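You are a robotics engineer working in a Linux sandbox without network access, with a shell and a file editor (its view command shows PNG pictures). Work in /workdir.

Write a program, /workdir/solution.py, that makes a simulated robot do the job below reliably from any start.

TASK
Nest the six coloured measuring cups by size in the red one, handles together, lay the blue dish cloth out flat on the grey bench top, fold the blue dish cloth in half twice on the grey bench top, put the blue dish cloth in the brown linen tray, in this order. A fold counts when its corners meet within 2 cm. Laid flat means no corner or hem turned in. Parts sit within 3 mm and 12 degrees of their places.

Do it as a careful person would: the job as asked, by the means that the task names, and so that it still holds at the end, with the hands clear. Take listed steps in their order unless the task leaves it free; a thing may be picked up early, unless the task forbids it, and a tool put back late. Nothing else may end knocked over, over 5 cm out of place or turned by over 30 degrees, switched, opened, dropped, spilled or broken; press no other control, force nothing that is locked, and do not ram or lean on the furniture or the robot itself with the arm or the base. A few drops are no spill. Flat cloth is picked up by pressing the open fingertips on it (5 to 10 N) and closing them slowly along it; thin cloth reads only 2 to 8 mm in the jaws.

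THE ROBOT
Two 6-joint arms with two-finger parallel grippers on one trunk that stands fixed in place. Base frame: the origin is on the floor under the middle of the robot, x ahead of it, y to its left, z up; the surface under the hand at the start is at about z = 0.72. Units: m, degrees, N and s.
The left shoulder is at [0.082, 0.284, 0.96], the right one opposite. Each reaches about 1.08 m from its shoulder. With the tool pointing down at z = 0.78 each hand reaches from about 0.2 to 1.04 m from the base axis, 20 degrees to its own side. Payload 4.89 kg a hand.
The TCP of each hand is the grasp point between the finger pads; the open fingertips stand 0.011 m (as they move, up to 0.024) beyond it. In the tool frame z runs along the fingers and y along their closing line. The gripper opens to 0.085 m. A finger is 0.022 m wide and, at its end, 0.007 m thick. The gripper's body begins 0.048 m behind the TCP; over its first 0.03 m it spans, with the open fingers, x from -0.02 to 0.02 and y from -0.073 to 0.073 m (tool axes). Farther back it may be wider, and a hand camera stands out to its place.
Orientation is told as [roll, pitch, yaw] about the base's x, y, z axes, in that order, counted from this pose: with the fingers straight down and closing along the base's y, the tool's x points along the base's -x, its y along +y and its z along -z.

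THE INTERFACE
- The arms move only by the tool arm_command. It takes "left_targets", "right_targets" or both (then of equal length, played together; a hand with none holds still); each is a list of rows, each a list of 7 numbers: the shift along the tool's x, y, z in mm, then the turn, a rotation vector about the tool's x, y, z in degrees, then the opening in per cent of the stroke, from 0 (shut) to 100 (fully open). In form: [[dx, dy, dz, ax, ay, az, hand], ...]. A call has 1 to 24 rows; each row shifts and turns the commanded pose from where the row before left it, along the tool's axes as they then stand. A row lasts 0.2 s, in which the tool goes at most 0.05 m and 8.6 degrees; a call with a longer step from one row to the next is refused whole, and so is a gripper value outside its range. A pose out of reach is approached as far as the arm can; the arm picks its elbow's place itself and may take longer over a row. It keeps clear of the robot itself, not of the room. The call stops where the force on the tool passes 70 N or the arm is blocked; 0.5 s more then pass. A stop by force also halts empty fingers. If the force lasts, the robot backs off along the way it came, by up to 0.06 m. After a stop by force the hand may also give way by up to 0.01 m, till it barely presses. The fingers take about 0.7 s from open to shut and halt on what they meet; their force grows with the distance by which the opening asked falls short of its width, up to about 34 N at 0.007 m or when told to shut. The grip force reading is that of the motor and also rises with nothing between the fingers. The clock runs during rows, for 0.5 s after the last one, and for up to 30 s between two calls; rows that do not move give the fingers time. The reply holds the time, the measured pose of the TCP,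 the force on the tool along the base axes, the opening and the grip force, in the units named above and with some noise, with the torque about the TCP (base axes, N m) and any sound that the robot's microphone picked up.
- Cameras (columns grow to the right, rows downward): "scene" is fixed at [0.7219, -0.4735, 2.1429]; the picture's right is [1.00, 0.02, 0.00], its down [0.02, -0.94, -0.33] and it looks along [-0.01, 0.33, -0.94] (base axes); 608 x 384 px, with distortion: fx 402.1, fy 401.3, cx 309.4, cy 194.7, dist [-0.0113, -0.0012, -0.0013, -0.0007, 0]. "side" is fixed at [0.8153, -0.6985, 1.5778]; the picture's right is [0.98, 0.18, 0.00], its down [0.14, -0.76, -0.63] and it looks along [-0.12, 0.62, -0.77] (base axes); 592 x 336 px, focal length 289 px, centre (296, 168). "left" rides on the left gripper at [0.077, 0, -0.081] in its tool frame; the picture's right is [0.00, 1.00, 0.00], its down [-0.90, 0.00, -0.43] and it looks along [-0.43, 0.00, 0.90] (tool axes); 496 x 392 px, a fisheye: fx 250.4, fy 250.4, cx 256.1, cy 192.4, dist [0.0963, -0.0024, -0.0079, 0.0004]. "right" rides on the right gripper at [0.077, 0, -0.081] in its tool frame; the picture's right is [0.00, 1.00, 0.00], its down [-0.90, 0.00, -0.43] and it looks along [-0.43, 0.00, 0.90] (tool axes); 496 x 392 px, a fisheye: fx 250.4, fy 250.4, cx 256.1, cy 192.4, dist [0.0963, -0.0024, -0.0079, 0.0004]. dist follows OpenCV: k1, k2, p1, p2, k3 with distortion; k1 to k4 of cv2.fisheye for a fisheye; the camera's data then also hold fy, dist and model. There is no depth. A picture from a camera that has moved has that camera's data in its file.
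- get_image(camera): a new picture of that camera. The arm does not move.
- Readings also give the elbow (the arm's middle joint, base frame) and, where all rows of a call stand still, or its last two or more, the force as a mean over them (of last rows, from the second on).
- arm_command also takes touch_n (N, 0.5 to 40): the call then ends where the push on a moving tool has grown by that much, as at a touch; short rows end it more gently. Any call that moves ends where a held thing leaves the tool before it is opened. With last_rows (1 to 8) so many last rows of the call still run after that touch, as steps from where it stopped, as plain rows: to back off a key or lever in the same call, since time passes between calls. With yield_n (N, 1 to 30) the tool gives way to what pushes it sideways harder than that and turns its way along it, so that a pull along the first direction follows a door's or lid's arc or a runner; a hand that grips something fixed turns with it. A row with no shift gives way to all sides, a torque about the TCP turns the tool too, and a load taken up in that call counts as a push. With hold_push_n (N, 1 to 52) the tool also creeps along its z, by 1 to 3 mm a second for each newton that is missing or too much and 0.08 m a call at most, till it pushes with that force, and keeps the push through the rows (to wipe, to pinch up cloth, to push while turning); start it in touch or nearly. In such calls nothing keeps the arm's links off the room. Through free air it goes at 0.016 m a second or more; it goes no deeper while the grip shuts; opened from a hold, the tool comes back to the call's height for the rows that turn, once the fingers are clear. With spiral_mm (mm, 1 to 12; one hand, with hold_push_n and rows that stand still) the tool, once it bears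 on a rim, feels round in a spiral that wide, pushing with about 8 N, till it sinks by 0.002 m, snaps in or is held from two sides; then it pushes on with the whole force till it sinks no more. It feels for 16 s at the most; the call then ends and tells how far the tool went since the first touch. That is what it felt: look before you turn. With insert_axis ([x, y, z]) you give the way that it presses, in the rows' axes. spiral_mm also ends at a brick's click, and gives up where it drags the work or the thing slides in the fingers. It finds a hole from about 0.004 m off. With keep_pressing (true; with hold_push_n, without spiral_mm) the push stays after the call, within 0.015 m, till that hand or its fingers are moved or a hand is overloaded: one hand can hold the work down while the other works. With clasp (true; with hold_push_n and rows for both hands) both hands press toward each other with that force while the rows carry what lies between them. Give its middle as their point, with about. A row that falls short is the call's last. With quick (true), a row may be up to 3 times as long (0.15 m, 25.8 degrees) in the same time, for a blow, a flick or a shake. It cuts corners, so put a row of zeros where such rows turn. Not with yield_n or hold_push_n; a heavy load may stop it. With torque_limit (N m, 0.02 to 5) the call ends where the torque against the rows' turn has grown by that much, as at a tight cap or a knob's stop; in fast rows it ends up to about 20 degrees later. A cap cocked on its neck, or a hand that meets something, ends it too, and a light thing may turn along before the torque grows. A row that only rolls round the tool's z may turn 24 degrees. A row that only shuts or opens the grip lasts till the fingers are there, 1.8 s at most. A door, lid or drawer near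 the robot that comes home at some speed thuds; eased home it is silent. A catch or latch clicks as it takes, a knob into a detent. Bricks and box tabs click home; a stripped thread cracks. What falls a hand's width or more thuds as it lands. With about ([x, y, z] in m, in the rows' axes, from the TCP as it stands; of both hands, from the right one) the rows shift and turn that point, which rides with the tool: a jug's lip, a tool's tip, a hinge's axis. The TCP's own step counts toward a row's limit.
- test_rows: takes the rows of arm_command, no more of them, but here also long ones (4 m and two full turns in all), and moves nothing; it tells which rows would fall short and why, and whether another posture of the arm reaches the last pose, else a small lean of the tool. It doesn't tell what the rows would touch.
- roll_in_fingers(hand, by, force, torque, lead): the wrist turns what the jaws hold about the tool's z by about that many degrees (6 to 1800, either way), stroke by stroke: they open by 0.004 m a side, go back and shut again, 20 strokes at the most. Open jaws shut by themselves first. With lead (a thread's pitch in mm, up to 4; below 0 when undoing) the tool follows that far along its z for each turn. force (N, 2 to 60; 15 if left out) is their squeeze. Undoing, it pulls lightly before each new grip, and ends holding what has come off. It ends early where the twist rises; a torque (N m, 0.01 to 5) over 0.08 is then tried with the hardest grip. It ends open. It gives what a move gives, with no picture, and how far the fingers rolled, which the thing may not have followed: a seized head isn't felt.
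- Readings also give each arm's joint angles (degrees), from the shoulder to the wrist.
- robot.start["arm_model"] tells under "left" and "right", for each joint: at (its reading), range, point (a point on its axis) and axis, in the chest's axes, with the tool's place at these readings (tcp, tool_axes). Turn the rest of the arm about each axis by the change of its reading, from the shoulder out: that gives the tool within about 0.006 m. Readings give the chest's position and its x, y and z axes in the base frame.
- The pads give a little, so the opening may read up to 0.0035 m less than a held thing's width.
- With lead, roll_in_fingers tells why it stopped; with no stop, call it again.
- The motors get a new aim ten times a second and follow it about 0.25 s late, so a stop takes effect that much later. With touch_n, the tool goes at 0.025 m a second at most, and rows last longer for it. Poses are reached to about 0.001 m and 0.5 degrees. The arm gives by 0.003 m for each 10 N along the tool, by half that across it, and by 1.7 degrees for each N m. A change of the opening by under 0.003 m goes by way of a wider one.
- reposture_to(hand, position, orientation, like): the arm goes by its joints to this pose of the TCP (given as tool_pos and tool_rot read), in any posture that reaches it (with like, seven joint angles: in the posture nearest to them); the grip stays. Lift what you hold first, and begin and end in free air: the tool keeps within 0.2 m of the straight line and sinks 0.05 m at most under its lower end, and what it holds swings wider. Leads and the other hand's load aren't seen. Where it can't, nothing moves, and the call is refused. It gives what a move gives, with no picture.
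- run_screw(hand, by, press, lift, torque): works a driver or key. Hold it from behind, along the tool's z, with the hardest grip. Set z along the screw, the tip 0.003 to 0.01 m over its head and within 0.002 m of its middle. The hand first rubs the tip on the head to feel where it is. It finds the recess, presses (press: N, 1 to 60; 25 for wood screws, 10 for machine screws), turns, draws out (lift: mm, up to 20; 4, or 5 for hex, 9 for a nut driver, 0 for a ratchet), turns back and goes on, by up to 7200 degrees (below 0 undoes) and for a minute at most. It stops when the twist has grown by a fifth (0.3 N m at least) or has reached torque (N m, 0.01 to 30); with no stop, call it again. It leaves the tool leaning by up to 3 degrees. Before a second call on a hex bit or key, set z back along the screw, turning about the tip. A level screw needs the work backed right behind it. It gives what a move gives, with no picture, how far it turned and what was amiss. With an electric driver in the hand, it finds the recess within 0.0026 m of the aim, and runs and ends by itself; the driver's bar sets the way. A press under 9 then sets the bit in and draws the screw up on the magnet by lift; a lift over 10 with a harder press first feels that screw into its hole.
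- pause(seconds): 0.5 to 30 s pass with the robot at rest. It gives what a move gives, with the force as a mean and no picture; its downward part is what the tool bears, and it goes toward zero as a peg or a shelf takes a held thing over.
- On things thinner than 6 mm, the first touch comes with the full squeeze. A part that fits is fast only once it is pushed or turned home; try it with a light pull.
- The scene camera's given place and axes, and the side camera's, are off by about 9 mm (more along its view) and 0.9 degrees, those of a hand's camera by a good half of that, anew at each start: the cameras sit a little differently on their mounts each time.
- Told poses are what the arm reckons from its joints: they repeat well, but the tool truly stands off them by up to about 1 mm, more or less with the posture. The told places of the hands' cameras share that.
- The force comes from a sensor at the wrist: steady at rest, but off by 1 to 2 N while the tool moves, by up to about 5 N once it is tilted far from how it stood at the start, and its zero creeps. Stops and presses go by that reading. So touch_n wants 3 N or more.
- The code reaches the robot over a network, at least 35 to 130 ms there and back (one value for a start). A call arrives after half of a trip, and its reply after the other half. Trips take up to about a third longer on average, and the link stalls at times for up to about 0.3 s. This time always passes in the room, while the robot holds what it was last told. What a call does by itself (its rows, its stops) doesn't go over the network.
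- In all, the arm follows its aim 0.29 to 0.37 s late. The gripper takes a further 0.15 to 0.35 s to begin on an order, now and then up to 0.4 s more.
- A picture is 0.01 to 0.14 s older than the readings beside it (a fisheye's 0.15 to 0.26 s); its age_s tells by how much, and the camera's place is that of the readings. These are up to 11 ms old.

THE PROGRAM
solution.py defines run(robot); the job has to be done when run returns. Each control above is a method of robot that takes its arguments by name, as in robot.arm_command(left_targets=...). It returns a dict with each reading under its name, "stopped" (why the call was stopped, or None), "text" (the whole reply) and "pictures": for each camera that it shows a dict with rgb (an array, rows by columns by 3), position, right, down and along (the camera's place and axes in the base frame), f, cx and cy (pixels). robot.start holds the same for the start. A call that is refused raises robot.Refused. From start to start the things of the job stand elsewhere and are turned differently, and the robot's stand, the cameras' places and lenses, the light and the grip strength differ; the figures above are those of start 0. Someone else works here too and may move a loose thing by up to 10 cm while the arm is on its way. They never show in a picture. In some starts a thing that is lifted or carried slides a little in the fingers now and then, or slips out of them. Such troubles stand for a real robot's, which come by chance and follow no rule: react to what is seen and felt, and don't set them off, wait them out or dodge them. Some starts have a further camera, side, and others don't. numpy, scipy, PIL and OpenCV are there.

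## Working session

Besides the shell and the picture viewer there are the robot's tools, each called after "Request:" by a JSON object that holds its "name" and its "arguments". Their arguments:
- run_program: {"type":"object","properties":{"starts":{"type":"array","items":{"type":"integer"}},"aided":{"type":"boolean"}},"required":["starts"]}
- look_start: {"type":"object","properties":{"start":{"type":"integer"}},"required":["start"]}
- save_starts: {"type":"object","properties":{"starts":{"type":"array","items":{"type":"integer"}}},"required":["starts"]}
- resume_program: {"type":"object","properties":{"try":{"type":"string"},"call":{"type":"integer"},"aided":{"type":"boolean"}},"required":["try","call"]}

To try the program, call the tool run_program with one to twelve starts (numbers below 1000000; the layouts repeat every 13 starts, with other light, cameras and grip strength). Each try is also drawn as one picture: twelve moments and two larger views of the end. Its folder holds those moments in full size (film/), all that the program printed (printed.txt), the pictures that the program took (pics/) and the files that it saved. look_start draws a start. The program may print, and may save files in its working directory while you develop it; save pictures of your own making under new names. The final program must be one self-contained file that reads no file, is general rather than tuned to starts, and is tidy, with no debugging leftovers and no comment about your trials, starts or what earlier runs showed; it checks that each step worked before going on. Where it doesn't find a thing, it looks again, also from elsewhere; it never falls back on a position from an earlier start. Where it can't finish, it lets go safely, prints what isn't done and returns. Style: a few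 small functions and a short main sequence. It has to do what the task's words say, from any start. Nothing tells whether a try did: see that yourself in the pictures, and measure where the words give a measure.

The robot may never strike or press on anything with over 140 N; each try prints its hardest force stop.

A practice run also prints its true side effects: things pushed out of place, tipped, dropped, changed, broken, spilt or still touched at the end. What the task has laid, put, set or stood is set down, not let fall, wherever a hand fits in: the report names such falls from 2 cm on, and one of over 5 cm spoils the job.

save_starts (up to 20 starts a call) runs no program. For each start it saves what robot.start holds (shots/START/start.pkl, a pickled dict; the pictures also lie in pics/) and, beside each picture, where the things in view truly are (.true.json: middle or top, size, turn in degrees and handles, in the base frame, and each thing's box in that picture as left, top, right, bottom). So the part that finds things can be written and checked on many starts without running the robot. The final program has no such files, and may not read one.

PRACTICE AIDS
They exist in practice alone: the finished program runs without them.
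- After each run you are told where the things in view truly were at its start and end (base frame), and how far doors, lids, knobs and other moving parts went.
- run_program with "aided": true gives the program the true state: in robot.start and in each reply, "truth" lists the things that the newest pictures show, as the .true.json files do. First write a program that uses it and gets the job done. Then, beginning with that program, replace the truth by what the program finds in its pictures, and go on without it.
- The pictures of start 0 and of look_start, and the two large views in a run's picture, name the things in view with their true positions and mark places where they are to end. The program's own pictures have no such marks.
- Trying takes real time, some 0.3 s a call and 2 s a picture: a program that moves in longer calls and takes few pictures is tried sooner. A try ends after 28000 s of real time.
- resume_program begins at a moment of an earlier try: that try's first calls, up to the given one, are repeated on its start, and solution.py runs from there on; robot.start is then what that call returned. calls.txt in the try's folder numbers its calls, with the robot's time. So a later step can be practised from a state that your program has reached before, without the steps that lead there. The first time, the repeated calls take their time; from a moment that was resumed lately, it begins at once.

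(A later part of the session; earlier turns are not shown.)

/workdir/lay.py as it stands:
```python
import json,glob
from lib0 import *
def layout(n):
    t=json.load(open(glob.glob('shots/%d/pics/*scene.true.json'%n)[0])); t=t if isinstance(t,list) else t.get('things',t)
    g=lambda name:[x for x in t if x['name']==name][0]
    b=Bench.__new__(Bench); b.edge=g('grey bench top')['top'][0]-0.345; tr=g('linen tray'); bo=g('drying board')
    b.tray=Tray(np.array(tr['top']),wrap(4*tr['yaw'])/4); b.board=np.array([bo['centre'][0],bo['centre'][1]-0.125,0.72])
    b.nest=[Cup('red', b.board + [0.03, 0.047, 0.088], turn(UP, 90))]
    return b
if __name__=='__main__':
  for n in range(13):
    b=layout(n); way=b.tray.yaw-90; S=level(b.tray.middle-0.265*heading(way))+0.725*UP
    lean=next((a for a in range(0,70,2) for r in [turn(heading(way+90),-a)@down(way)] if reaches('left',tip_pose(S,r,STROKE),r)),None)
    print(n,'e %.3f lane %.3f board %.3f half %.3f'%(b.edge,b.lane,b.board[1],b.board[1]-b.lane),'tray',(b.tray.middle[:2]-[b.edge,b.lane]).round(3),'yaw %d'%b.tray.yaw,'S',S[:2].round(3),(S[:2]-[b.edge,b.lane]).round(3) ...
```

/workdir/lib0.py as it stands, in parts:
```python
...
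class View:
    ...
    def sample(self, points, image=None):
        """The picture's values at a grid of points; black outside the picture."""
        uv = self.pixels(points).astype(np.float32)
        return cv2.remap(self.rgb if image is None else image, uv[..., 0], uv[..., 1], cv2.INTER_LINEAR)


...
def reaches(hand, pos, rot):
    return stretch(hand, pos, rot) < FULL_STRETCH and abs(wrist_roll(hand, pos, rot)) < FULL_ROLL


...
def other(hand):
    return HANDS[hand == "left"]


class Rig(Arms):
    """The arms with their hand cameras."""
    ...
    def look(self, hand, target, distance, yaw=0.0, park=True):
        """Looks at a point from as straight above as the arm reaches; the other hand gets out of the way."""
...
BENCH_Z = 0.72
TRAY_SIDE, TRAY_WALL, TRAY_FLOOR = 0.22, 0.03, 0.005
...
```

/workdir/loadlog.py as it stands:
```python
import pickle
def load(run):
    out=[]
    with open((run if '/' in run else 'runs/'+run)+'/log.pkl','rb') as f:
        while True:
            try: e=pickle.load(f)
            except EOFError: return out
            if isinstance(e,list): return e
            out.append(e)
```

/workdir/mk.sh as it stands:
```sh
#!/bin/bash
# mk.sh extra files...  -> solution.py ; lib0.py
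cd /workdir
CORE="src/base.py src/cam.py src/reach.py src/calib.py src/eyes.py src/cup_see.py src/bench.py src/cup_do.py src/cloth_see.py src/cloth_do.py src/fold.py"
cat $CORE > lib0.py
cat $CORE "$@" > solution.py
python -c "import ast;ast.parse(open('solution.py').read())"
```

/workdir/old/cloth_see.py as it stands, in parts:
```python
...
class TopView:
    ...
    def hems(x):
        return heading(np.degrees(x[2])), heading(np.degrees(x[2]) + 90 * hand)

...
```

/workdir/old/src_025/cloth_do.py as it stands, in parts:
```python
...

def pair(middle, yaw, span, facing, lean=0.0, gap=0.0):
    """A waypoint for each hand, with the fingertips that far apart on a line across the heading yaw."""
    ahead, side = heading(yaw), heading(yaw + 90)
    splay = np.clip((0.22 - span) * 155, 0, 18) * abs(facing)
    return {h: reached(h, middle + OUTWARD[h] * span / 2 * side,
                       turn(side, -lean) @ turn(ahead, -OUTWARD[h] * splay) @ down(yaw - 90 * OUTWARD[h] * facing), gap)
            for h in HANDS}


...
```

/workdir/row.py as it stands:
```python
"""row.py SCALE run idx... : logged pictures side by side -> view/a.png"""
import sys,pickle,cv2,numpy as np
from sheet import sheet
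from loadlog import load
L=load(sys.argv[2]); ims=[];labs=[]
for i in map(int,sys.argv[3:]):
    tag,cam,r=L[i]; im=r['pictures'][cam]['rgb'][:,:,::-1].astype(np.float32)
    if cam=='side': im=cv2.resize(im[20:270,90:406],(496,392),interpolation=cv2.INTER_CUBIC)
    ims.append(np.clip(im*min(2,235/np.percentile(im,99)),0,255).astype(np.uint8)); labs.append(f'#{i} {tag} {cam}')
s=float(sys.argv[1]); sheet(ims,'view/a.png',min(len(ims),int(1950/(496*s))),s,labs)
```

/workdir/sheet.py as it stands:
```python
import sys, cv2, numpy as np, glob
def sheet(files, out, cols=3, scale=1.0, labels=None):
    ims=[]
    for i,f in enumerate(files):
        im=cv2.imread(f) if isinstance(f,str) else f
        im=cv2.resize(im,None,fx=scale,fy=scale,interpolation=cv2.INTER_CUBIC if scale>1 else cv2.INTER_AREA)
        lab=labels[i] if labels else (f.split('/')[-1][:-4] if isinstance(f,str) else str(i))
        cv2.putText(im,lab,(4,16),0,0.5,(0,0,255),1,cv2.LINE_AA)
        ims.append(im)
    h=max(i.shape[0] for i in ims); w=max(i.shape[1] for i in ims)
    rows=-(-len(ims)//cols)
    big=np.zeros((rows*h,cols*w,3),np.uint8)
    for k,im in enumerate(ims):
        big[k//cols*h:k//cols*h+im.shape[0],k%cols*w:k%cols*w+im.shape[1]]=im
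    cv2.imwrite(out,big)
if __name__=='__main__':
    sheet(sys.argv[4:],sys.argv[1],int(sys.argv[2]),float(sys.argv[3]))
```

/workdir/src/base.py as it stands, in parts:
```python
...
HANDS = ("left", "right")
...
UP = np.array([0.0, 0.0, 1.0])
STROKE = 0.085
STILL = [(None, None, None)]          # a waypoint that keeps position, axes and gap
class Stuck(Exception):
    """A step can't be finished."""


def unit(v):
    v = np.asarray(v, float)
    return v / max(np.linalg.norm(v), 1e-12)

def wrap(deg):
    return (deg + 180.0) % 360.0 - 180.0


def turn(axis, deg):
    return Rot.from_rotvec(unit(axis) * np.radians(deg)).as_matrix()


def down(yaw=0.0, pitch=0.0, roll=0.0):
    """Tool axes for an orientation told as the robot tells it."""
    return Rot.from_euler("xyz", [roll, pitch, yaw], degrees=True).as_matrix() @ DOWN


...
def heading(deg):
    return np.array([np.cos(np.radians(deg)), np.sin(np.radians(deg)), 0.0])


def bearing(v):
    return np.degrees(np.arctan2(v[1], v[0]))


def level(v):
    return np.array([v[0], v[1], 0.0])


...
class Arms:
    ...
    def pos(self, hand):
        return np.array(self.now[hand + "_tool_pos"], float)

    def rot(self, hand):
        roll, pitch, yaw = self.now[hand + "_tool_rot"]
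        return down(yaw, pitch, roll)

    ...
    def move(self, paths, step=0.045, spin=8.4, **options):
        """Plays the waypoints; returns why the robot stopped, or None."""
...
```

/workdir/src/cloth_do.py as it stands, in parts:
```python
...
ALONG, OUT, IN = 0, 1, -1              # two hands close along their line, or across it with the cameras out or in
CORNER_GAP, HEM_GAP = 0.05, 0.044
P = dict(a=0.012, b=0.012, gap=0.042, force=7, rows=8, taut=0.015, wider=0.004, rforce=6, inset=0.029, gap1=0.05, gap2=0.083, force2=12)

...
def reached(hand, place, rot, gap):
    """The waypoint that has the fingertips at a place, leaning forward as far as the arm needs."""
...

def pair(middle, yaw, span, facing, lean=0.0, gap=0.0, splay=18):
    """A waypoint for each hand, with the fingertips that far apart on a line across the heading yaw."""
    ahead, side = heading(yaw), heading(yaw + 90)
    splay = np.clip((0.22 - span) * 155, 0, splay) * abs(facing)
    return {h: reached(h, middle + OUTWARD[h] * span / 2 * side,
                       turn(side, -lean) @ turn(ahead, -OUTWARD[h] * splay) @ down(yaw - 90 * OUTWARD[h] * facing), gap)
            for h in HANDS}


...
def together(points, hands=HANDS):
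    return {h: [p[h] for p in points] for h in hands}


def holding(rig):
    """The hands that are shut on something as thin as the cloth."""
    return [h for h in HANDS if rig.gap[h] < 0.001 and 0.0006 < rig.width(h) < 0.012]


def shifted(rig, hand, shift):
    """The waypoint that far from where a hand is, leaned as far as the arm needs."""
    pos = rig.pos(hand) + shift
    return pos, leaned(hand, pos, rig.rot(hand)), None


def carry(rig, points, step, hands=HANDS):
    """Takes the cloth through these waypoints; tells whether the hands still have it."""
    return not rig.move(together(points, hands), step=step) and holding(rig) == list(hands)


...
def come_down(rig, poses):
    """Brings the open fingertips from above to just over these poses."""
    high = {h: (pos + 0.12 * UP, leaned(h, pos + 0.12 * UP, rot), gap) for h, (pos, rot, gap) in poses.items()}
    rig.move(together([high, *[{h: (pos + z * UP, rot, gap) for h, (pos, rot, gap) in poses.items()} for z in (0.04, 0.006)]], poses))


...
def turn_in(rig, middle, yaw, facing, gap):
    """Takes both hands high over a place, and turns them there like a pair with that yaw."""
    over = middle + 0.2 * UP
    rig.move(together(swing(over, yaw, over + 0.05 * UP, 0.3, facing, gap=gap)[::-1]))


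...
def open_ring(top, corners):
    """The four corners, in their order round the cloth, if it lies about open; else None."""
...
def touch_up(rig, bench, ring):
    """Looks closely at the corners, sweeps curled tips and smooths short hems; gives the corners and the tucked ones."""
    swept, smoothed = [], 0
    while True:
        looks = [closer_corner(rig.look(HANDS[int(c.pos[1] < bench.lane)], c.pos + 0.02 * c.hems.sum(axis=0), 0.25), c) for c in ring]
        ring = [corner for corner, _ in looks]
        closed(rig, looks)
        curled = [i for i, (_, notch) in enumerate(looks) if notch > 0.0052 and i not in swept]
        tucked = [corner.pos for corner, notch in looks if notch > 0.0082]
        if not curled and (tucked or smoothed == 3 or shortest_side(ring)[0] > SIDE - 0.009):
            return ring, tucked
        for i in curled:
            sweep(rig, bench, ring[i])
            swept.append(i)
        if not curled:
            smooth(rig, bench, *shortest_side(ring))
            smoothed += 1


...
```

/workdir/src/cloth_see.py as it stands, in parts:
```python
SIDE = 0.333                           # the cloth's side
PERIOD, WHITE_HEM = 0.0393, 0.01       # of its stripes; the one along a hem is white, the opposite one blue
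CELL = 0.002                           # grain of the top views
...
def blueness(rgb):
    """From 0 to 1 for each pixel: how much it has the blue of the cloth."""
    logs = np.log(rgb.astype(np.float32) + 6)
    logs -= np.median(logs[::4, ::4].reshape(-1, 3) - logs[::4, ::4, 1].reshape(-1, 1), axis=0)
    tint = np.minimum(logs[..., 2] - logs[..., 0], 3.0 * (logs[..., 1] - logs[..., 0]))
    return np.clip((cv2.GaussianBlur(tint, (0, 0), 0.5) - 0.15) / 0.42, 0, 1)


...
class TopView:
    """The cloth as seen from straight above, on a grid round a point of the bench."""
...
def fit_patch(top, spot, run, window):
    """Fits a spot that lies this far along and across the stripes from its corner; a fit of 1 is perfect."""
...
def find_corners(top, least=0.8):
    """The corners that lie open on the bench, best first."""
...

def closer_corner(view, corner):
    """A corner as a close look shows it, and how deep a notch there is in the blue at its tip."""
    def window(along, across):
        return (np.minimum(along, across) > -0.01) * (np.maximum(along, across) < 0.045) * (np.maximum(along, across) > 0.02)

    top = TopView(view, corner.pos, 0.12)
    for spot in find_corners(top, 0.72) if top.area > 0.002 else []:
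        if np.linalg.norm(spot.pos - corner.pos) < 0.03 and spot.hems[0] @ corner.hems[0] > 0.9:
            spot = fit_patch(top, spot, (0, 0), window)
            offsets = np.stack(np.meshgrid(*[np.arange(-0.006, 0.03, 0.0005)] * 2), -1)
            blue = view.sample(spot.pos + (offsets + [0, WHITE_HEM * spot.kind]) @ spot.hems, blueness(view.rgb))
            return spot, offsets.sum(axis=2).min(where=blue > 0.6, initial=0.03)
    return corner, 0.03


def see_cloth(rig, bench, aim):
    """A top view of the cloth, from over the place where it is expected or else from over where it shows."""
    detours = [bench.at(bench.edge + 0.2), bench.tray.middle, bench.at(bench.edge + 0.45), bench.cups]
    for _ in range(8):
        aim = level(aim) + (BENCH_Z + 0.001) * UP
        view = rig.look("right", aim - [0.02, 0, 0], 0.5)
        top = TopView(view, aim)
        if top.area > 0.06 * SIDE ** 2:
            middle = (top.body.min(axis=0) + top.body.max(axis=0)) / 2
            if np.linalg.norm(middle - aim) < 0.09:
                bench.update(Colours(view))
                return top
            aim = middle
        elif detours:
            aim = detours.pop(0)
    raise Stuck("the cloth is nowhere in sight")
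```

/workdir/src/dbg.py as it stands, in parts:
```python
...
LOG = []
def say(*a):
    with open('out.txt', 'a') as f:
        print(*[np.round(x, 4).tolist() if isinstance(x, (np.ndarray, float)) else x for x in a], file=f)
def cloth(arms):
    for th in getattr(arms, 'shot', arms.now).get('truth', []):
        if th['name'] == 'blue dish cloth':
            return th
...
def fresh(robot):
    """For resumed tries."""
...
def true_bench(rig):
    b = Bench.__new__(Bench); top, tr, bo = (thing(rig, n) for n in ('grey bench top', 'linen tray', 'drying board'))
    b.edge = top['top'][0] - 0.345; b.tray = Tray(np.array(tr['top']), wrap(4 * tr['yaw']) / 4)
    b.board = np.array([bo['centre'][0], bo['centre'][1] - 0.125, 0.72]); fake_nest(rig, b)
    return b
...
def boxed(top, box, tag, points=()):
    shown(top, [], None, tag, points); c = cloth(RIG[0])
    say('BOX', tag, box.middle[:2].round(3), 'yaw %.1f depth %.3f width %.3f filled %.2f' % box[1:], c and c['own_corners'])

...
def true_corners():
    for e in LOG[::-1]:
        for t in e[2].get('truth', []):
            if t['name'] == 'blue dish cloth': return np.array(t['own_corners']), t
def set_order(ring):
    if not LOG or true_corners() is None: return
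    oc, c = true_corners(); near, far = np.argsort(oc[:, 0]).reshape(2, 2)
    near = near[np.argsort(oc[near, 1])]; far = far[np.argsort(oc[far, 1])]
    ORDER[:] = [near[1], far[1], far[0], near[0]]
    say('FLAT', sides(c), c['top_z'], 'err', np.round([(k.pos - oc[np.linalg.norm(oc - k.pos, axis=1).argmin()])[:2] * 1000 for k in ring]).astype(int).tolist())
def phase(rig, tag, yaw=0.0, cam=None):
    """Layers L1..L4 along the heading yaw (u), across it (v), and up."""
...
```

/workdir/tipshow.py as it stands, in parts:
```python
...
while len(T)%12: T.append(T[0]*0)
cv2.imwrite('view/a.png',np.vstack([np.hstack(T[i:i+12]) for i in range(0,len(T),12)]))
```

```bash
cd /workdir && cp src/fold.py old/fold_v2.py && cat > src/fold.py <<'E'


Box = namedtuple("Box", "middle yaw depth width filled")
LEAN = 40                              # of the hands when they bite a hem and when they lay it down
OVERHANG, TAB = 0.029, 0.021           # how far a hem is slid over the bench's edge, and how deep the jaws take it
FOLDED = 0.158                         # the cloth's length once it is folded in half
TRAIL = 0.13                           # a folded cloth that is towed turns about a point this far behind the hand


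def outline_box(top, near=0.0):
    """The least rectangle round the cloth: its depth lies along the heading yaw, which is within 45 degrees of near."""
    yaw = near + wrap(4 * (cv2.minAreaRect(top.body[:, :2].astype(np.float32))[2] - near)) / 4
    spots = top.body @ turn(UP, yaw)
    low, high = np.percentile(spots, [0.1, 99.9], axis=0)
    depth, width, _ = high - low + CELL
    return Box(turn(UP, yaw) @ (low + high) / 2, yaw, depth, width, top.area / (depth * width))


def moved(corners, start, by, end):
    """The corners once the cloth has been turned that far about the point start, and that has been slid to end."""
    return [c._replace(pos=turn(UP, by) @ level(c.pos - start) + end, hems=c.hems @ turn(UP, -by)) for c in corners]


def end_of(corners):
    """The middle and the yaw of an end of the cloth, by its left and right corner or, once folded, by its right one."""
    if len(corners) == 2:
        return (corners[0].pos + corners[1].pos) / 2, bearing(corners[0].pos - corners[1].pos) - 90
    yaw = wrap(4 * bearing(corners[0].hems[0])) / 4
    return corners[0].pos + FOLDED / 2 * heading(yaw + 90), yaw


def slide(rig, points):
    """Presses on the cloth at the first waypoint and slides it through the others."""
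    come_down(rig, points[0])
    rig.move({h: STILL * 7 + [(p[h][0] + 0.006 * UP, *p[h][1:]) for p in points[1:]] + STILL for h in points[0]},
             step=0.011, spin=5, hold_push_n=7)
    rig.move({h: [shifted(rig, h, 0.1 * UP)] for h in points[0]})


def slide_folded(rig, places):
    """Slides the folded cloth with the right hand through these places and yaws of its middle."""
    slide(rig, [{"right": reached("right", level(middle) + (BENCH_Z + 0.004) * UP, down(yaw), STROKE)} for middle, yaw in places])


def bite(rig, lip, yaw, span, facing, hands=HANDS):
    """Brings the lower fingertips up under the overhanging cloth, to a line through lip, and shuts the jaws on it."""
    def at(back, height, gap):
        across = np.cos(np.radians(LEAN)) * heading(yaw) + np.sin(np.radians(LEAN)) * UP
        return pair(level(lip) - back * heading(yaw) + (BENCH_Z + height) * UP + gap / 2 * across, yaw, span, facing, LEAN, gap)

    rig.move(together([at(-0.03, 0.2, 0.065), at(0.03, 0.12, 0.065), at(0.05, 0.0, 0.065), at(0.035, -0.028, 0.065)], hands))
    path = [at(0.003, -0.028, 0.065)] * 2 + [at(0, 0.003, gap) for gap in (0.055, 0.045, 0.035, 0.025, 0.015, 0.005, 0, 0, 0)]
    return carry(rig, path, 0.008, hands)


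def slip_out(rig, back):
    """Opens the leaning hands with their lower fingers kept in place, and draws them out from under the cloth."""
    paths = {}
    for h in holding(rig):
        opened = 0.02 * rig.rot(h)[:, 1] * np.sign(rig.rot(h)[2, 1])
        paths[h] = [(rig.pos(h) + opened, None, 0.04), *STILL * 2, shifted(rig, h, opened + back),
                    shifted(rig, h, opened + 1.2 * back + 0.09 * UP)]
    rig.move(paths, step=0.01)


def hang_over(rig, bench, near, far, span, facing):
    """Slides the cloth till its near end overhangs the bench's edge; gives the near and the far corners there."""
    for _ in range(4):
        near = [see_corner(rig, bench, corner)[0] for corner in near]
        seen(near, 'near')
        if None in near:
            break
        (middle, yaw), goal = end_of(near), bench.at(bench.edge - OVERHANG)
        if all(abs(c.pos[0] - goal[0]) < 0.005 for c in near) and abs(yaw) < 4:
            return near, far
        turn_in(rig, middle + 0.06 * heading(yaw), yaw, facing, 0.0)
        slide(rig, [pair(point + 0.06 * heading(way), way, span - 0.01, facing) for point, way in ((middle, yaw), (goal, 0))])
        near, far = moved(near, middle, -yaw, goal), moved(far, middle, -yaw, goal)
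    raise Spoilt("the cloth can't be brought over the bench's edge")


def fold(rig, bench, near, far, span, facing, tag):
    """Lays the cloth's near end, with its near corners, on the far corners; gives the corners where they then lie."""
    near, far = hang_over(rig, bench, near, far, span, facing)
    middle, yaw = end_of(near)
    turn_in(rig, middle + 0.1 * heading(0), 0, facing, 0.065)
    path = [(0.07, 0.06, 30), (0.1, 0.16, 0), *[(0.18, 0.15, -22)] * 3]
    if not (bite(rig, middle + TAB * heading(yaw), yaw, span, facing) and not phase(rig, 'bit' + tag, 0, 'left')
            and carry(rig, [pair(middle + x * heading(yaw) + height * UP, yaw, span, facing, lean) for x, height, lean in path], 0.02)):
        raise Spoilt("the cloth's end isn't in both hands")
    far = [closer_corner(rig.view(hand), corner._replace(pos=corner.pos - 0.015 * heading(yaw)))
           for hand, corner in zip(HANDS[-len(far):], far)]
    seen(far, 'far')
    if None in far:
        raise Spoilt("the far corners don't show")
    middle, yaw = end_of(far)
    path = [(0.1, 0.125, -30), (0.05, 0.085, -LEAN), (0.015, 0.045, -LEAN), *[(0, 0.011, -LEAN)] * 3]
    if not carry(rig, [pair(middle - (x + TAB + 0.006) * heading(yaw) + height * UP, yaw, span, facing, lean)
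                       for x, height, lean in path], 0.012):
        raise Spoilt("the cloth has slipped from a hand")
    phase(rig, 'laid' + tag, 0, 'left')
    slip_out(rig, 0.04 * heading(yaw) + 0.01 * UP)
    laid = [see_corner(rig, bench, corner)[0] for corner in far]
    seen(laid, 'laid'); phase(rig, 'fold' + tag)
    if None in laid or max(np.linalg.norm(a.pos - b.pos) for a, b in zip(laid, far)) > 0.016:
        raise Spoilt("the corners of a fold don't meet")
    return laid


def folded_box(rig, bench, aim, width, near=0.0):
    """The outline of the cloth, which has to be that of a tidy fold of this width."""
    top = see_cloth(rig, bench, aim)
    box = outline_box(top, near)
    boxed(top, box, 'box')
    if not (-0.022 < box.depth - FOLDED < 0.03 and -0.022 < box.width - width < 0.025 and box.filled > 0.85):
        raise Spoilt("the folded cloth is out of shape")
    return box


def fold_twice(rig, bench, ring):
    """Folds the flat cloth in half, turns it, and folds it in half again; gives its outline's box."""
    set_order(ring)
    ring = sorted(ring, key=lambda corner: corner.pos[0])
    near, far = (sorted(end, key=lambda corner: -corner.pos[1]) for end in (ring[:2], ring[2:]))
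    corners = fold(rig, bench, near, far, 0.293, IN, '1')
    strip = folded_box(rig, bench, bench.at(bench.edge + 0.2), SIDE)
    middle, yaw = end_of(corners)
    middle, goal = middle - FOLDED / 2 * heading(yaw), bench.at(bench.edge + SIDE / 2 - OVERHANG)
    slide_folded(rig, [(middle, yaw), (bench.at(middle[0]), yaw), (bench.at(middle[0]), -90), (goal, -90)])
    far, near = moved(corners, middle, -90 - yaw, goal)
    fold(rig, bench, [near], [far], 0.118, OUT, '2')
    return folded_box(rig, bench, bench.at(bench.edge + 0.2), FOLDED)


def towing_path(bench, lip):
    """The places and headings of the hand that tows the folded cloth from the bench's edge into the tray."""
    start = level(lip) + TRAIL * heading(0)
    way = bearing(bench.tray.middle - start)
    way += wrap(4 * (bench.tray.yaw - way)) / 4
    end = level(bench.tray.middle) + (P['end'] - TRAIL) * heading(way)
    chord = end - 0.11 * heading(way) - start
    bend = wrap(way - bearing(chord))
    first = way - 2 * bend
    pivots = [(start, yaw) for yaw in np.arange(-180, first, 10)]
    pivots += [(start + turn(UP, bend * (t - 1)) @ chord * t * np.sinc(bend * t / 180) / np.sinc(bend / 180), first + 2 * bend * t)
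               for t in np.linspace(0, 1, 16)]
    pivots += [(end - back * heading(way), way) for back in (0.085, 0.06, 0.035, 0.015, 0, 0)]
    return [(point + TRAIL * heading(yaw), yaw) for point, yaw in pivots]


def put_in_tray(rig, bench, square):
    """Slides the folded cloth's crease over the bench's edge, bites it there and tows the cloth into the tray."""
    goal = np.array([bench.edge - 0.04 + square.depth / 2, bench.board[1] - 0.135, BENCH_Z])
    slide_folded(rig, [(square.middle, square.yaw), (goal, 0)])
    square = folded_box(rig, bench, goal, FOLDED)
    phase(rig, 'staged')
    lip = np.array([bench.edge - 0.007, square.middle[1], BENCH_Z])
    rig.move({"right": [pair(lip + 0.25 * UP + 0.1 * heading(0), 0, 0, IN, gap=0.065)["right"]]})
    if not bite(rig, lip, 0, 0, IN, ["right"]):
        raise Spoilt("the folded cloth isn't in the hand")
    phase(rig, 'taken', 0, 'right')
    path, points = towing_path(bench, lip), []
    for place, yaw in path:
        to_go = np.linalg.norm(place - path[-1][0])
        to_tray = np.abs((place - bench.tray.middle) @ turn(UP, bench.tray.yaw))[:2].max() - TRAY_SIDE / 2
        height = min(np.interp(to_tray, [0.04, 0.13], [0.07, 0.01]), np.interp(to_go, [0, 0.015, 0.06, 0.1], [0.015, 0.022, 0.05, 0.07]) + (to_go > 0.1))
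        points.append(pair(place + (BENCH_Z + height) * UP, yaw + 180, 0, IN, LEAN))
    for k in range(0, len(points), 8):
        if not carry(rig, points[k:k + 8], 0.012, ["right"]):
            raise Spoilt("the folded cloth has slipped from the hand")
        rig.look("left", np.array([*rig.pos("right")[:2], BENCH_Z]) + [0, 0.25, 0], 0.5, park=False)
        phase(rig, 'tow', path[min(k + 7, len(path) - 1)][1] + 180)
    way = path[-1][1]
    slip_out(rig, 0.03 * heading(way) + 0.03 * UP)
    square = folded_box(rig, bench, bench.tray.middle, FOLDED, way)
    phase(rig, 'tray', way + 180); say('INTRAY', (square.middle - bench.tray.middle) @ turn(UP, way), square.yaw - way)
E
python - <<'E'
import re
def sub(f,a,b):
    s=open(f).read(); assert a in s,(f,a); open(f,'w').write(s.replace(a,b))
sub('src/base.py','''    """A step can't be finished."""
''','''    """A step can't be finished."""


class Spoilt(Stuck):
    """A step with the cloth went wrong, so that it has to be laid out anew."""
''')
s=open('src/cloth_see.py').read()
a=s.index('def closer_corner'); b=s.index('def see_cloth')
s=s[:a]+'''def closer_corner(view, corner):
    """A corner as a close look shows it, or None."""
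    def window(along, across):
        return (np.minimum(along, across) > -0.01) * (np.maximum(along, across) < 0.055) * (np.maximum(along, across) > 0.02)

    top = TopView(view, level(corner.pos) + (BENCH_Z + 0.002) * UP, 0.12)
    for spot in find_corners(top, 0.72) if top.area > 0.002 else []:
        if np.linalg.norm(spot.pos - corner.pos) < 0.04 and np.sum(spot.hems * corner.hems) > 1.8:
            return fit_patch(top, spot, (0, 0), window)


def see_corner(rig, bench, corner):
    """A corner from close above, or None, and how deep a notch there is in the blue at its tip."""
    hand = HANDS[int(corner.pos[1] < bench.lane)]
    for distance in (0.25, 0.3):
        view = rig.look(hand, corner.pos + 0.02 * corner.hems.sum(axis=0), distance)
        if spot := closer_corner(view, corner):
            offsets = np.stack(np.meshgrid(*[np.arange(-0.006, 0.03, 0.0005)] * 2), -1)
            blue = view.sample(spot.pos + (offsets + [0, WHITE_HEM * spot.kind]) @ spot.hems, blueness(view.rgb))
            return spot, offsets.sum(axis=2).min(where=blue > 0.6, initial=0.03)
        hand = other(hand) if abs(corner.pos[1]) < 0.1 else hand
    return None, 0.03


'''+s[b:]
open('src/cloth_see.py','w').write(s)
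sub('src/cloth_do.py','''        looks = [closer_corner(rig.look(HANDS[int(c.pos[1] < bench.lane)], c.pos + 0.02 * c.hems.sum(axis=0), 0.25), c) for c in ring]
        ring = [corner for corner, _ in looks]
''','''        looks = [see_corner(rig, bench, corner) for corner in ring]
        looks = [(spot or corner, notch) for (spot, notch), corner in zip(looks, ring)]
        ring = [corner for corner, _ in looks]
''')
sub('src/cloth_do.py','''def pair(middle, yaw, span, facing, lean=0.0, gap=0.0, splay=18):''','''def pair(middle, yaw, span, facing, lean=0.0, gap=0.0):''')
sub('src/cloth_do.py','''np.clip((0.22 - span) * 155, 0, splay) * abs(facing)''','''np.clip((0.22 - span) * 155, 0, 18) * abs(facing) * (span > 0)''')
sub('src/cloth_do.py',"gap1=0.05, gap2=0.083, force2=12","end=0.052")
open('src/dbg.py','a').write('''
def seen(spots, tag):
    if true_corners() is None: return
    oc = true_corners()[0]; out = []
    for k in spots:
        if k is None: out.append('None'); continue
        d = (k.pos - oc)[:, :2]; near = d[np.linalg.norm(d, axis=1) < max(0.025, np.linalg.norm(d, axis=1).min() + 1e-6)]
        out.append('%s yaw %.1f fit %.2f err %s' % (k.pos[:2].round(3), wrap(4 * bearing(k.hems[0])) / 4, k.fit, (near * 1000).round().astype(int).tolist()))
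    say('CN #%d' % (len(LOG) - 1), tag, *out)
''')
E
cat > src/expI.py <<'E'
def run(robot):
    rig = fresh(robot); bench = true_bench(rig)
    top = see_cloth(rig, bench, bench.at(0.66)); ring = open_ring(top, find_corners(top))
    try:
        put_in_tray(rig, bench, fold_twice(rig, bench, ring))
    except Stuck as e: print(e)
E
./mk.sh src/dbg.py src/expI.py; cat mock.py | head -60; python - <<'E'
from lay import *
P['end']=0.052
import cv2
ims=[]
for n in range(13):
    b=layout(n); lip=np.array([b.edge-0.007,b.board[1]-0.135,0.72]); path=towing_path(b,lip)
    im=np.full((400,330,3),255,np.uint8); px=lambda p:(int((p[0]-b.edge+0.08)*450),int((b.board[1]+0.05-p[1])*450))
    cv2.line(im,px([b.edge,1]),px([b.edge,-1]),(0,0,0)); cv2.line(im,px(b.board-[.17,0,0]),px(b.board+[.17,0,0]),(0,120,200),2)
    sq=lambda m,yaw,h:np.array([px(m+h*1.414*heading(yaw+45+90*i)) for i in range(4)])
    cv2.polylines(im,[sq(b.tray.middle,b.tray.yaw,0.11)],True,(0,60,140),2)
    leans=[]
    for i,(p,yaw) in enumerate(path):
        w=pair(p+0.76*UP,yaw+180,0,IN,LEAN)['right']; leans.append((np.degrees(np.arcsin(-w[1][:,2]@heading(yaw))),reaches('right',*w[:2])))
        cv2.circle(im,px(p),2,(0,0,255),-1)
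        if i%5==0 or i==len(path)-1: cv2.polylines(im,[sq(p-0.052*heading(yaw),yaw,0.085)],True,(255,100,0),1)
    cv2.putText(im,'%d lean %d end %d %s'%(n,min(l for l,_ in leans),leans[-1][0],all(r for _,r in leans)),(5,390),0,0.55,(0,0,0)); ims.append(im)
ims.append(ims[0]*0); cv2.imwrite('view/a.png',np.vstack([np.hstack(ims[:7]),np.hstack(ims[7:])])[:, :]); 
E
```

```text
"""Kinematic smoke test: mock.py START [flat] -- runs solution.py on a fake robot with a planar picture of the start."""
import sys, os, pickle, json, glob, runpy
sys.path.insert(0, '/workdir')
from lib0 import *
n = int(sys.argv[1]); mode = sys.argv[2] if len(sys.argv) > 2 else 'heap'
S = pickle.load(open(f'/workdir/shots/{n}/start.pkl', 'rb'))
T = {}
for f in glob.glob(f'/workdir/shots/{n}/pics/*.true.json'):
    for t in json.load(open(f))['things']: T[t['name']] = t
class Refused(Exception): pass
class Mock:
    Refused = Refused
    def __init__(s):
        s.start = dict(S, mock=True); s.start['truth'] = list(T.values()); s.now = {k: v for k, v in S.items() if k != 'pictures'}; s.calls = 0
        s.pose = {h: [np.array(S[h + '_tool_pos']), down(*np.array(S[h + '_tool_rot'])[::-1])] for h in HANDS}
    def reply(s, **k):
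        s.calls += 1
        if s.calls > 1500: raise SystemExit('too many calls')
        for h in HANDS:
            s.now[h + '_tool_pos'] = s.pose[h][0].tolist(); s.now[h + '_tool_rot'] = Rot.from_matrix(s.pose[h][1] @ DOWN).as_euler('xyz', degrees=True).tolist()
        return {**s.now, 'stopped': None, 'text': '', 'pictures': {}, 'truth': s.start['truth'], **k}
    def arm_command(s, left_targets=None, right_targets=None, quick=False, **k):
        assert set(k) <= {'touch_n', 'hold_push_n', 'last_rows', 'yield_n', 'spiral_mm', 'keep_pressing', 'about', 'insert_axis'}, k
        R = {h: r for h, r in zip(HANDS, (left_targets, right_targets)) if r is not None}
        assert len({len(r) for r in R.values()}) == 1 and 1 <= len(next(iter(R.values()))) <= 24
        json.dumps(R); json.dumps(k)
        for i in range(len(next(iter(R.values())))):
            for h, rows in R.items():
                r = np.array(rows[i]); f = 3 if quick else 1
                assert np.linalg.norm(r[:3]) <= 50 * f and np.linalg.norm(r[3:6]) <= 8.6 * f and 0 <= r[6] <= 100, r
                p, m = s.pose[h]; s.pose[h] = [p + m @ r[:3] / 1000, m @ Rot.from_rotvec(r[3:6], degrees=True).as_matrix()]
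                s.now[h + '_finger_gap'] = max(r[6] / 100 * 0.0852, 0.002)
                j = list(s.now[h + '_joint angles']); j[-1] -= OUTWARD[h] * r[5]; s.now[h + '_joint angles'] = j
                if abs(j[-1]) > 178 and False or abs(wrist_roll(h, *s.pose[h])) > 175: print('roll', s.calls, h)
                if stretch(h, *s.pose[h]) > 0.815: print('reach', s.calls, h, s.pose[h][0].round(3), round(stretch(h, *s.pose[h]), 3))
            if room_between(s.pose) < 0: print('crowd', s.calls, round(room_between(s.pose), 3), [s.pose[h][0].round(2) for h in HANDS])
            s.now['time_s'] += 0.2
        s.now['time_s'] += 0.6
        return s.reply()
    def pause(s, seconds): return s.reply()
    def get_image(s, camera):
        p = dict(S['pictures'][camera])
        if camera in HANDS:
            mount = find_mount(p)[0] if camera not in MOUNT else MOUNT[camera]; MOUNT[camera] = mount
            v = View(p); v.pos, v.axes = mounted(*s.pose[camera], mount)
            h, w = v.rgb.shape[:2]; pts = v.on_plane(np.stack(np.meshgrid(np.arange(w), np.arange(h)), -1), 0.73)
            im = View(S['pictures']['side' if 'side' in S['pictures'] else 'scene']).sample(pts)
            if mode == 'flat':
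                c = np.array(T['blue dish cloth']['centre']); u = (pts - c) @ heading(3) + SIDE / 2; t = (pts - c) @ heading(93) + SIDE / 2
                inside = (u > 0) & (u < SIDE) & (t > 0) & (t < SIDE); b = stripes(t)[..., None]
                im[inside] = (b * [48, 79, 130] + (1 - b) * 150)[inside]
            p['rgb'] = im
        return {'pictures': {camera: p}, 'truth': s.start['truth']}
MOUNT = {}
os.makedirs('/tmp/mock', exist_ok=True); os.chdir('/tmp/mock'); os.system('rm -f /tmp/mock/*')
m = Mock(); runpy.run_path('/workdir/solution.py')['run'](m); print('calls', m.calls, 'time', round(m.now['time_s']))
```

View /workdir/view/a.png

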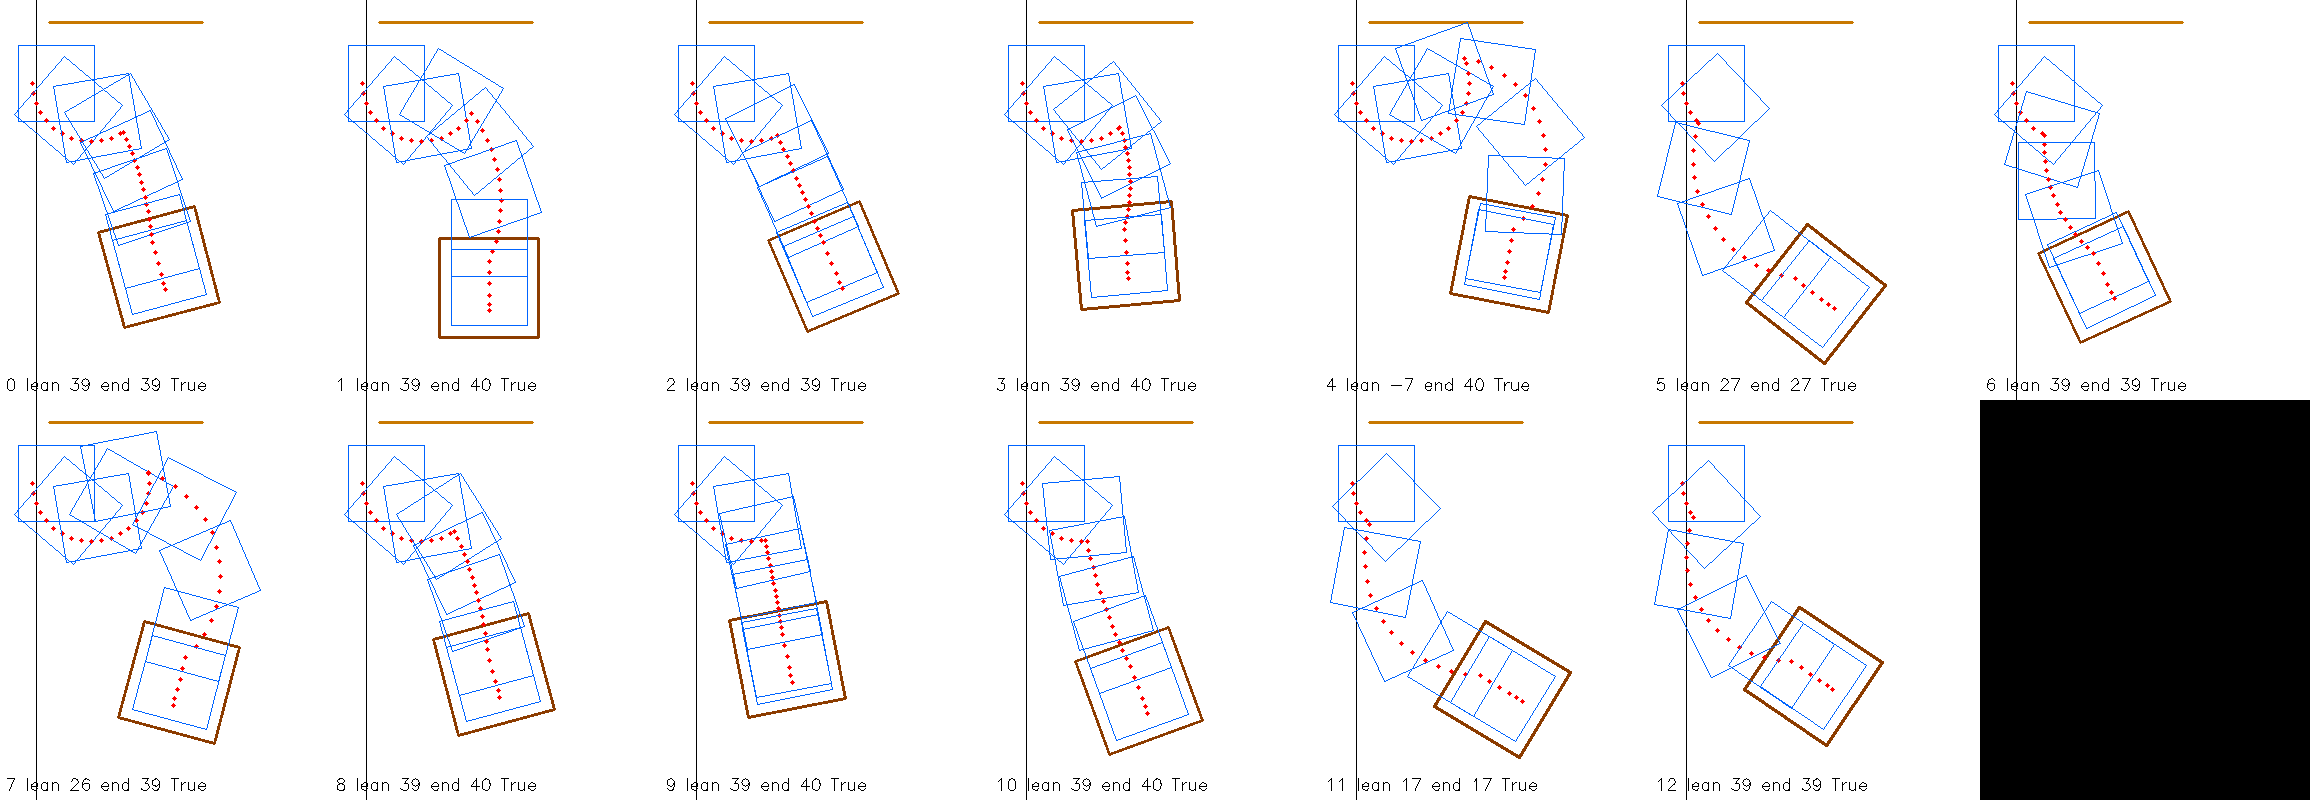

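```bash
cd /workdir && python - <<'E'
def sub(f,a,b):
    s=open(f).read(); assert a in s,(f,a); open(f,'w').write(s.replace(a,b))
sub('src/fold.py','''        rig.look("left", np.array([*rig.pos("right")[:2], BENCH_Z]) + [0, 0.25, 0], 0.5, park=False)
        phase(rig, 'tow', path[min(k + 7, len(path) - 1)][1] + 180)''','''        phase(rig, 'tow', path[min(k + 7, len(path) - 1)][1] + 180, 'right')''')
sub('src/fold.py','bench.board[1] - 0.135','bench.board[1] - 0.145')
E
cat > ed.py <<'E'
def sub(f,a,b):
    s=open(f).read(); assert s.count(a)==1,(f,s.count(a),a); open(f,'w').write(s.replace(a,b))
def swap(f,start,end,new):
    s=open(f).read(); a=s.index(start); b=s.index(end,a+1) if end else len(s); open(f,'w').write(s[:a]+new+s[b:])
E
cat > src/expM.py <<'E'
def run(robot):
    rig = Rig(robot); bench = true_bench(rig)
    top = see_cloth(rig, bench, bench.at(0.66)); ring = open_ring(top, find_corners(top))
    G = run.__globals__
    G['see_corner'] = lambda rig, bench, c: (rig.look(HANDS[int(c.pos[1] < bench.lane)], c.pos, 0.25) and c, 0)
    G['closer_corner'] = lambda view, c: c
    G['folded_box'] = lambda rig, bench, aim, width, near=0: rig.look('right', aim, 0.5) and Box(aim, 0, 0.17, 0.16, 1)
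    put_in_tray(rig, bench, fold_twice(rig, bench, ring))
E
./mk.sh src/dbg.py src/expM.py; for n in 8 6 4 11; do echo == $n; python mock.py $n flat 2>&1 | awk '!s[$1 $2]++' | tail -12; done; ./mk.sh src/dbg.py src/expI.py
```

```text
== 8
calls 45 time 149
== 6
calls 44 time 145
== 4
calls 48 time 162
== 11
calls 45 time 146
```

Request:
{"name": "resume_program", "arguments": {"try": "008_start8", "call": 42, "aided": true}}

```text
start 8: the program ran to its end; ended at 307 s after 82 calls; force stops 0; side effects: none; picture: runs/039_start8/film.png
truly, at the start (base frame, m): orange nesting cup middle [0.727, 0.342, 0.76], turned -90.0 degrees; yellow nesting cup middle [0.509, 0.376, 0.76], turned -108.0 degrees; green nesting cup middle [0.874, 0.315, 0.748], turned -17.0 degrees; blue nesting cup middle [0.623, 0.336, 0.76], turned -90.0 degrees; purple nesting cup middle [0.552, 0.186, 0.76], turned 148.0 degrees; blue dish cloth middle [0.712, -0.09, 0.744], its own corners [[0.659, -0.12, 0.721], [0.708, -0.211, 0.721], [0.734, -0.145, 0.721], [0.715, 0.06, 0.721]], 23% lying open; grey bench top top [0.789, -0.04, 0.72], turned -90.0 degrees; linen tray top [0.728, -0.39, 0.725], turned -75.0 degrees; drying board middle [0.644, 0.295, 0.726], turned -90.0 degrees; red nesting cup middle [0.675, 0.245, 0.76], turned 90.0 degrees; brown linen tray middle [0.728, -0.39, 0.735], turned -75.0 degrees
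truly, at the end (base frame, m): orange nesting cup middle [0.727, 0.342, 0.76], turned -90.0 degrees; yellow nesting cup middle [0.509, 0.376, 0.76], turned -108.0 degrees; green nesting cup middle [0.874, 0.315, 0.748], turned -17.0 degrees; blue nesting cup middle [0.623, 0.336, 0.76], turned -90.0 degrees; purple nesting cup middle [0.552, 0.186, 0.76], turned 148.0 degrees; blue dish cloth middle [0.73, -0.407, 0.73], its own corners [[0.792, -0.321, 0.73], [0.781, -0.308, 0.735], [0.783, -0.307, 0.728], [0.782, -0.307, 0.726]], 25% lying open; grey bench top top [0.789, -0.04, 0.72], turned -90.0 degrees; linen tray top [0.731, -0.398, 0.725], turned -75.0 degrees; drying board middle [0.644, 0.295, 0.726], turned -90.0 degrees; red nesting cup middle [0.675, 0.245, 0.76], turned 90.0 degrees; brown linen tray middle [0.731, -0.398, 0.735], turned -75.0 degrees
truly, parts that move: door lever turns from 0 (shut) to 40 (open) degrees: -0 at the start, -0 to -0 on the way, -0 at the end
```

```bash
cd /workdir && cat runs/039_start8/out.txt runs/039_start8/printed.txt | cut -c1-190
```

```text
FLAT [328, 327, 333, 330] 0.733 err [[-5, -5], [1, 3], [4, -2], [-1, -2]]
CN #4 near [0.513 0.1  ] yaw -1.5 fit 0.99 err [[0, -2]] [ 0.519 -0.236] yaw 4.2 fit 0.99 err [[-2, -5]]
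CN #6 near [0.417 0.126] yaw -0.5 fit 0.99 err [[-2, -2]] [ 0.415 -0.206] yaw 1.1 fit 0.99 err [[-1, -4]]
PH #7 bit1   -324    5  13 | -324   12  23 | 325 [2.0, 1.6] 0.744 165.6
CN #9 far [0.747 0.117] yaw -1.2 fit 0.96 err [[3, -2]] [ 0.741 -0.205] yaw -1.1 fit 0.98 err [[1, 5]]
PH #10 laid1   -12    1  22 |  -11    5  31 | 33 [1.6, 1.6] 0.752 175.6
CN #12 laid [0.742 0.125] yaw -0.9 fit 0.97 err [[-3, 1], [-5, 5]] [ 0.738 -0.209] yaw 0.3 fit 0.98 err [[-2, 3], [1, -1]]
PH #12 fold1    -2    4   0 |   -3    4   2 | 5 [39.6, 39.6] 0.732 187.6
SEE 0 #13 box t 190.6 area 0.443 [] ('open', 0.52, [4, 5, 328, 332, 332, 336], 0.732) None
BOX box [0.658, -0.039] yaw -0.7 depth 0.148 width 0.341 filled 0.97 [[0.74, -0.212, 0.721], [0.737, -0.208, 0.723], [0.745, 0.124, 0.724], [0.747, 0.12, 0.724]]
CN #14 near [ 0.42  -0.122] yaw 1.7 fit 0.98 err [[-3, 2], [-5, -4]]
CN #15 near [ 0.418 -0.119] yaw 0.8 fit 0.97 err [[-2, 1], [-5, -3]]
!!SHORT right 228.1 [0.4173, -0.1035, 0.7284] [0.4108, -0.1038, 0.7393] None 0.0648 [-0.1, 0.5, 0.9]
PH #16 bit2    159   -5   2 |  161   -2   1 | -157   -1  15 | -165    6  26 | 327 [2.4, 2.4] 0.746 232.5
CN #17 far [ 0.742 -0.124] yaw 1.2 fit 0.98 err [[4, 3], [3, 0]]
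PH #18 laid2     5   -2   2 |    6    0   1 |  -10   -3  26 |   -3    4  34 | 34 [2.4, 2.4] 0.754 242.1
CN #19 laid [ 0.74  -0.129] yaw -2.0 fit 0.91 err [[10, 0], [-2, -7], [1, -3], [0, -6]]
PH #19 fold2     1   -1   2 |    2    2   1 |   -8   -4   6 |    4    3   9 | 14 [40.4, 40.4] 0.737 250.6
SEE 1 #20 box t 253.4 area 0.251 [] ('open', 0.26, [3, 8, 9, 10, 13, 14], 0.737) None
BOX box [0.657, -0.041] yaw 0.0 depth 0.172 width 0.170 filled 0.95 [[0.73, -0.129, 0.726], [0.742, -0.122, 0.729], [0.739, -0.126, 0.722], [0.74, -0.123, 0.721]]
SEE 2 #21 box t 267.1 area 0.236 [] ('open', 0.25, [2, 9, 9, 11, 13, 15], 0.737) None
BOX box [0.496, 0.029] yaw 0.0 depth 0.162 width 0.170 filled 0.95 [[0.564, -0.058, 0.726], [0.577, -0.051, 0.73], [0.574, -0.054, 0.722], [0.575, -0.052, 0.721]]
PH #21 staged    1    0   2 |    2    2   1 |   -9   -4   6 |    4    3  10 | 15 [40.4, 85.3] 0.737 267.1
PH #22 taken     3   -1   2 |    4    2   1 |   -9   -3   6 |    4    3  10 | 15 [40.4, 6.4] 0.748 277.9
PH #23 tow       2   -1   2 |    3    3   1 |   -9   -5   6 |    3    3  10 | 15 [40.4, 6.0] 0.75 283.3
PH #24 tow       2    0   2 |    4    2   1 |  -10   -6   6 |    4    4  10 | 17 [40.4, 5.2] 0.752 288.2
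PH #25 tow       3    0   2 |    4    3   1 |  -11   -5   5 |    4    3  10 | 18 [40.4, 5.2] 0.811 292.4
PH #26 tow       4    1   8 |    4    1   6 |  -11   -5  11 |    3    3  15 | 17 [40.4, 5.2] 0.775 297.1
PH #27 tow       5    1   8 |    5    2   6 |  -12   -4  10 |    3    2  15 | 18 [40.4, 5.2] 0.758 299.0
SEE 3 #28 box t 306.3 area 0.243 [] ('open', 0.25, [2, 7, 9, 17, 18, 18], 0.755) None
BOX box [0.729, -0.407] yaw -75.5 depth 0.169 width 0.172 filled 0.93 [[0.792, -0.321, 0.73], [0.781, -0.308, 0.735], [0.783, -0.307, 0.728], [0.782, -0.307, 0.726]]
PH #28 tray      4    0   8 |    4    1   6 |  -12   -5  10 |    4    3  15 | 18 [40.4, 40.0] 0.755 306.3
INTRAY [0.0085, -0.0038, -0.004] -0.7207
```

```bash
cd /workdir && python row.py 0.78 runs/039_start8 15 16 17 18 19 22 24 25 27 28; python - <<'E'
from loadlog import load
L=load('runs/039_start8')
for i in (7,16,22):
    r=L[i][2]; print(i,r['left_joint angles'],r['right_joint angles'],r['right_tool_pos'],r['right_tool_rot'],r['left_tool_rot'])
E
grep -n -i "short\|fell\|clear" runs/039_start8/calls.txt | head; sed -n 1,30p old/exp*G*.py 2>/dev/null || cat src/expG.py
```

```text
7 [35.8, 44.9, 0.0, 140.0, 219.6, 112.0, 118.4] [23.4, 48.7, 0.0, 148.7, 235.4, 105.2, 108.6] [0.4214, -0.1862, 0.7441] [40.5, 0.1, -90.4] [-40.3, -0.1, 89.6]
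16 [37.2, 47.4, 0.0, 135.6, 224.5, 99.4, -61.5] [24.7, 49.8, 0.0, 145.0, 237.1, 90.0, -71.8] [0.4237, -0.1056, 0.7437] [-40.9, -12.1, 101.0] [41.0, -12.1, -99.7]
22 [-14.5, -3.2, 0.0, 114.3, 110.8, 90.0, -14.4] [49.8, 44.8, 0.0, 122.3, 196.3, 119.8, 131.8] [0.4217, 0.0291, 0.7449] [40.8, 0.1, -89.9] [-0.1, 0.3, 0.1]
def run(robot):
    rig = Arms(robot)
    rig.move({h: [(PARK[h] + [0, 0.05 * OUTWARD[h], 0.05], down(), None)] for h in HANDS})
    first = True
    for hand in HANDS[::-1]:
      for x, y in ((0.394, -0.1), (0.394, 0.0), (0.394, 0.08), (0.444, -0.1), (0.444, 0.0), (0.444, 0.1), (0.494, 0.0), (0.544, -0.06)):
        line = []
        for yaw in (-30, 0, 30, 45):
          for cam in (1, -1):
            best = 0
            for lean in (30, 40, 50, 60, 70):
                r = turn(heading(yaw * -OUTWARD[hand] + 90), -lean) @ down(yaw * -OUTWARD[hand] + 90 * cam)
                p = tip_pose(np.array([x, y, 0.728]), r, 0)
                rows = rig.rows({hand: [(p + 0.15 * UP + [0.08, 0, 0], r, None), (p + [0, 0, 0.03], r, None), (p, r, None)]}, 0.3, 40)[hand]
                rep = robot.test_rows(**{hand + '_targets': rows})
                text = rep['text']
                if first: say(rep.keys(), text); first = False
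                if 'short' in text and 'no row' not in text.lower() and 'none' not in text.lower():
                    if x == 0.444 and y == 0 and yaw == 0: say(lean, text)
                    break
                best = lean
            line.append('%d/%d:%d' % (yaw, cam, best))
        say(hand, x, y, *line)
```

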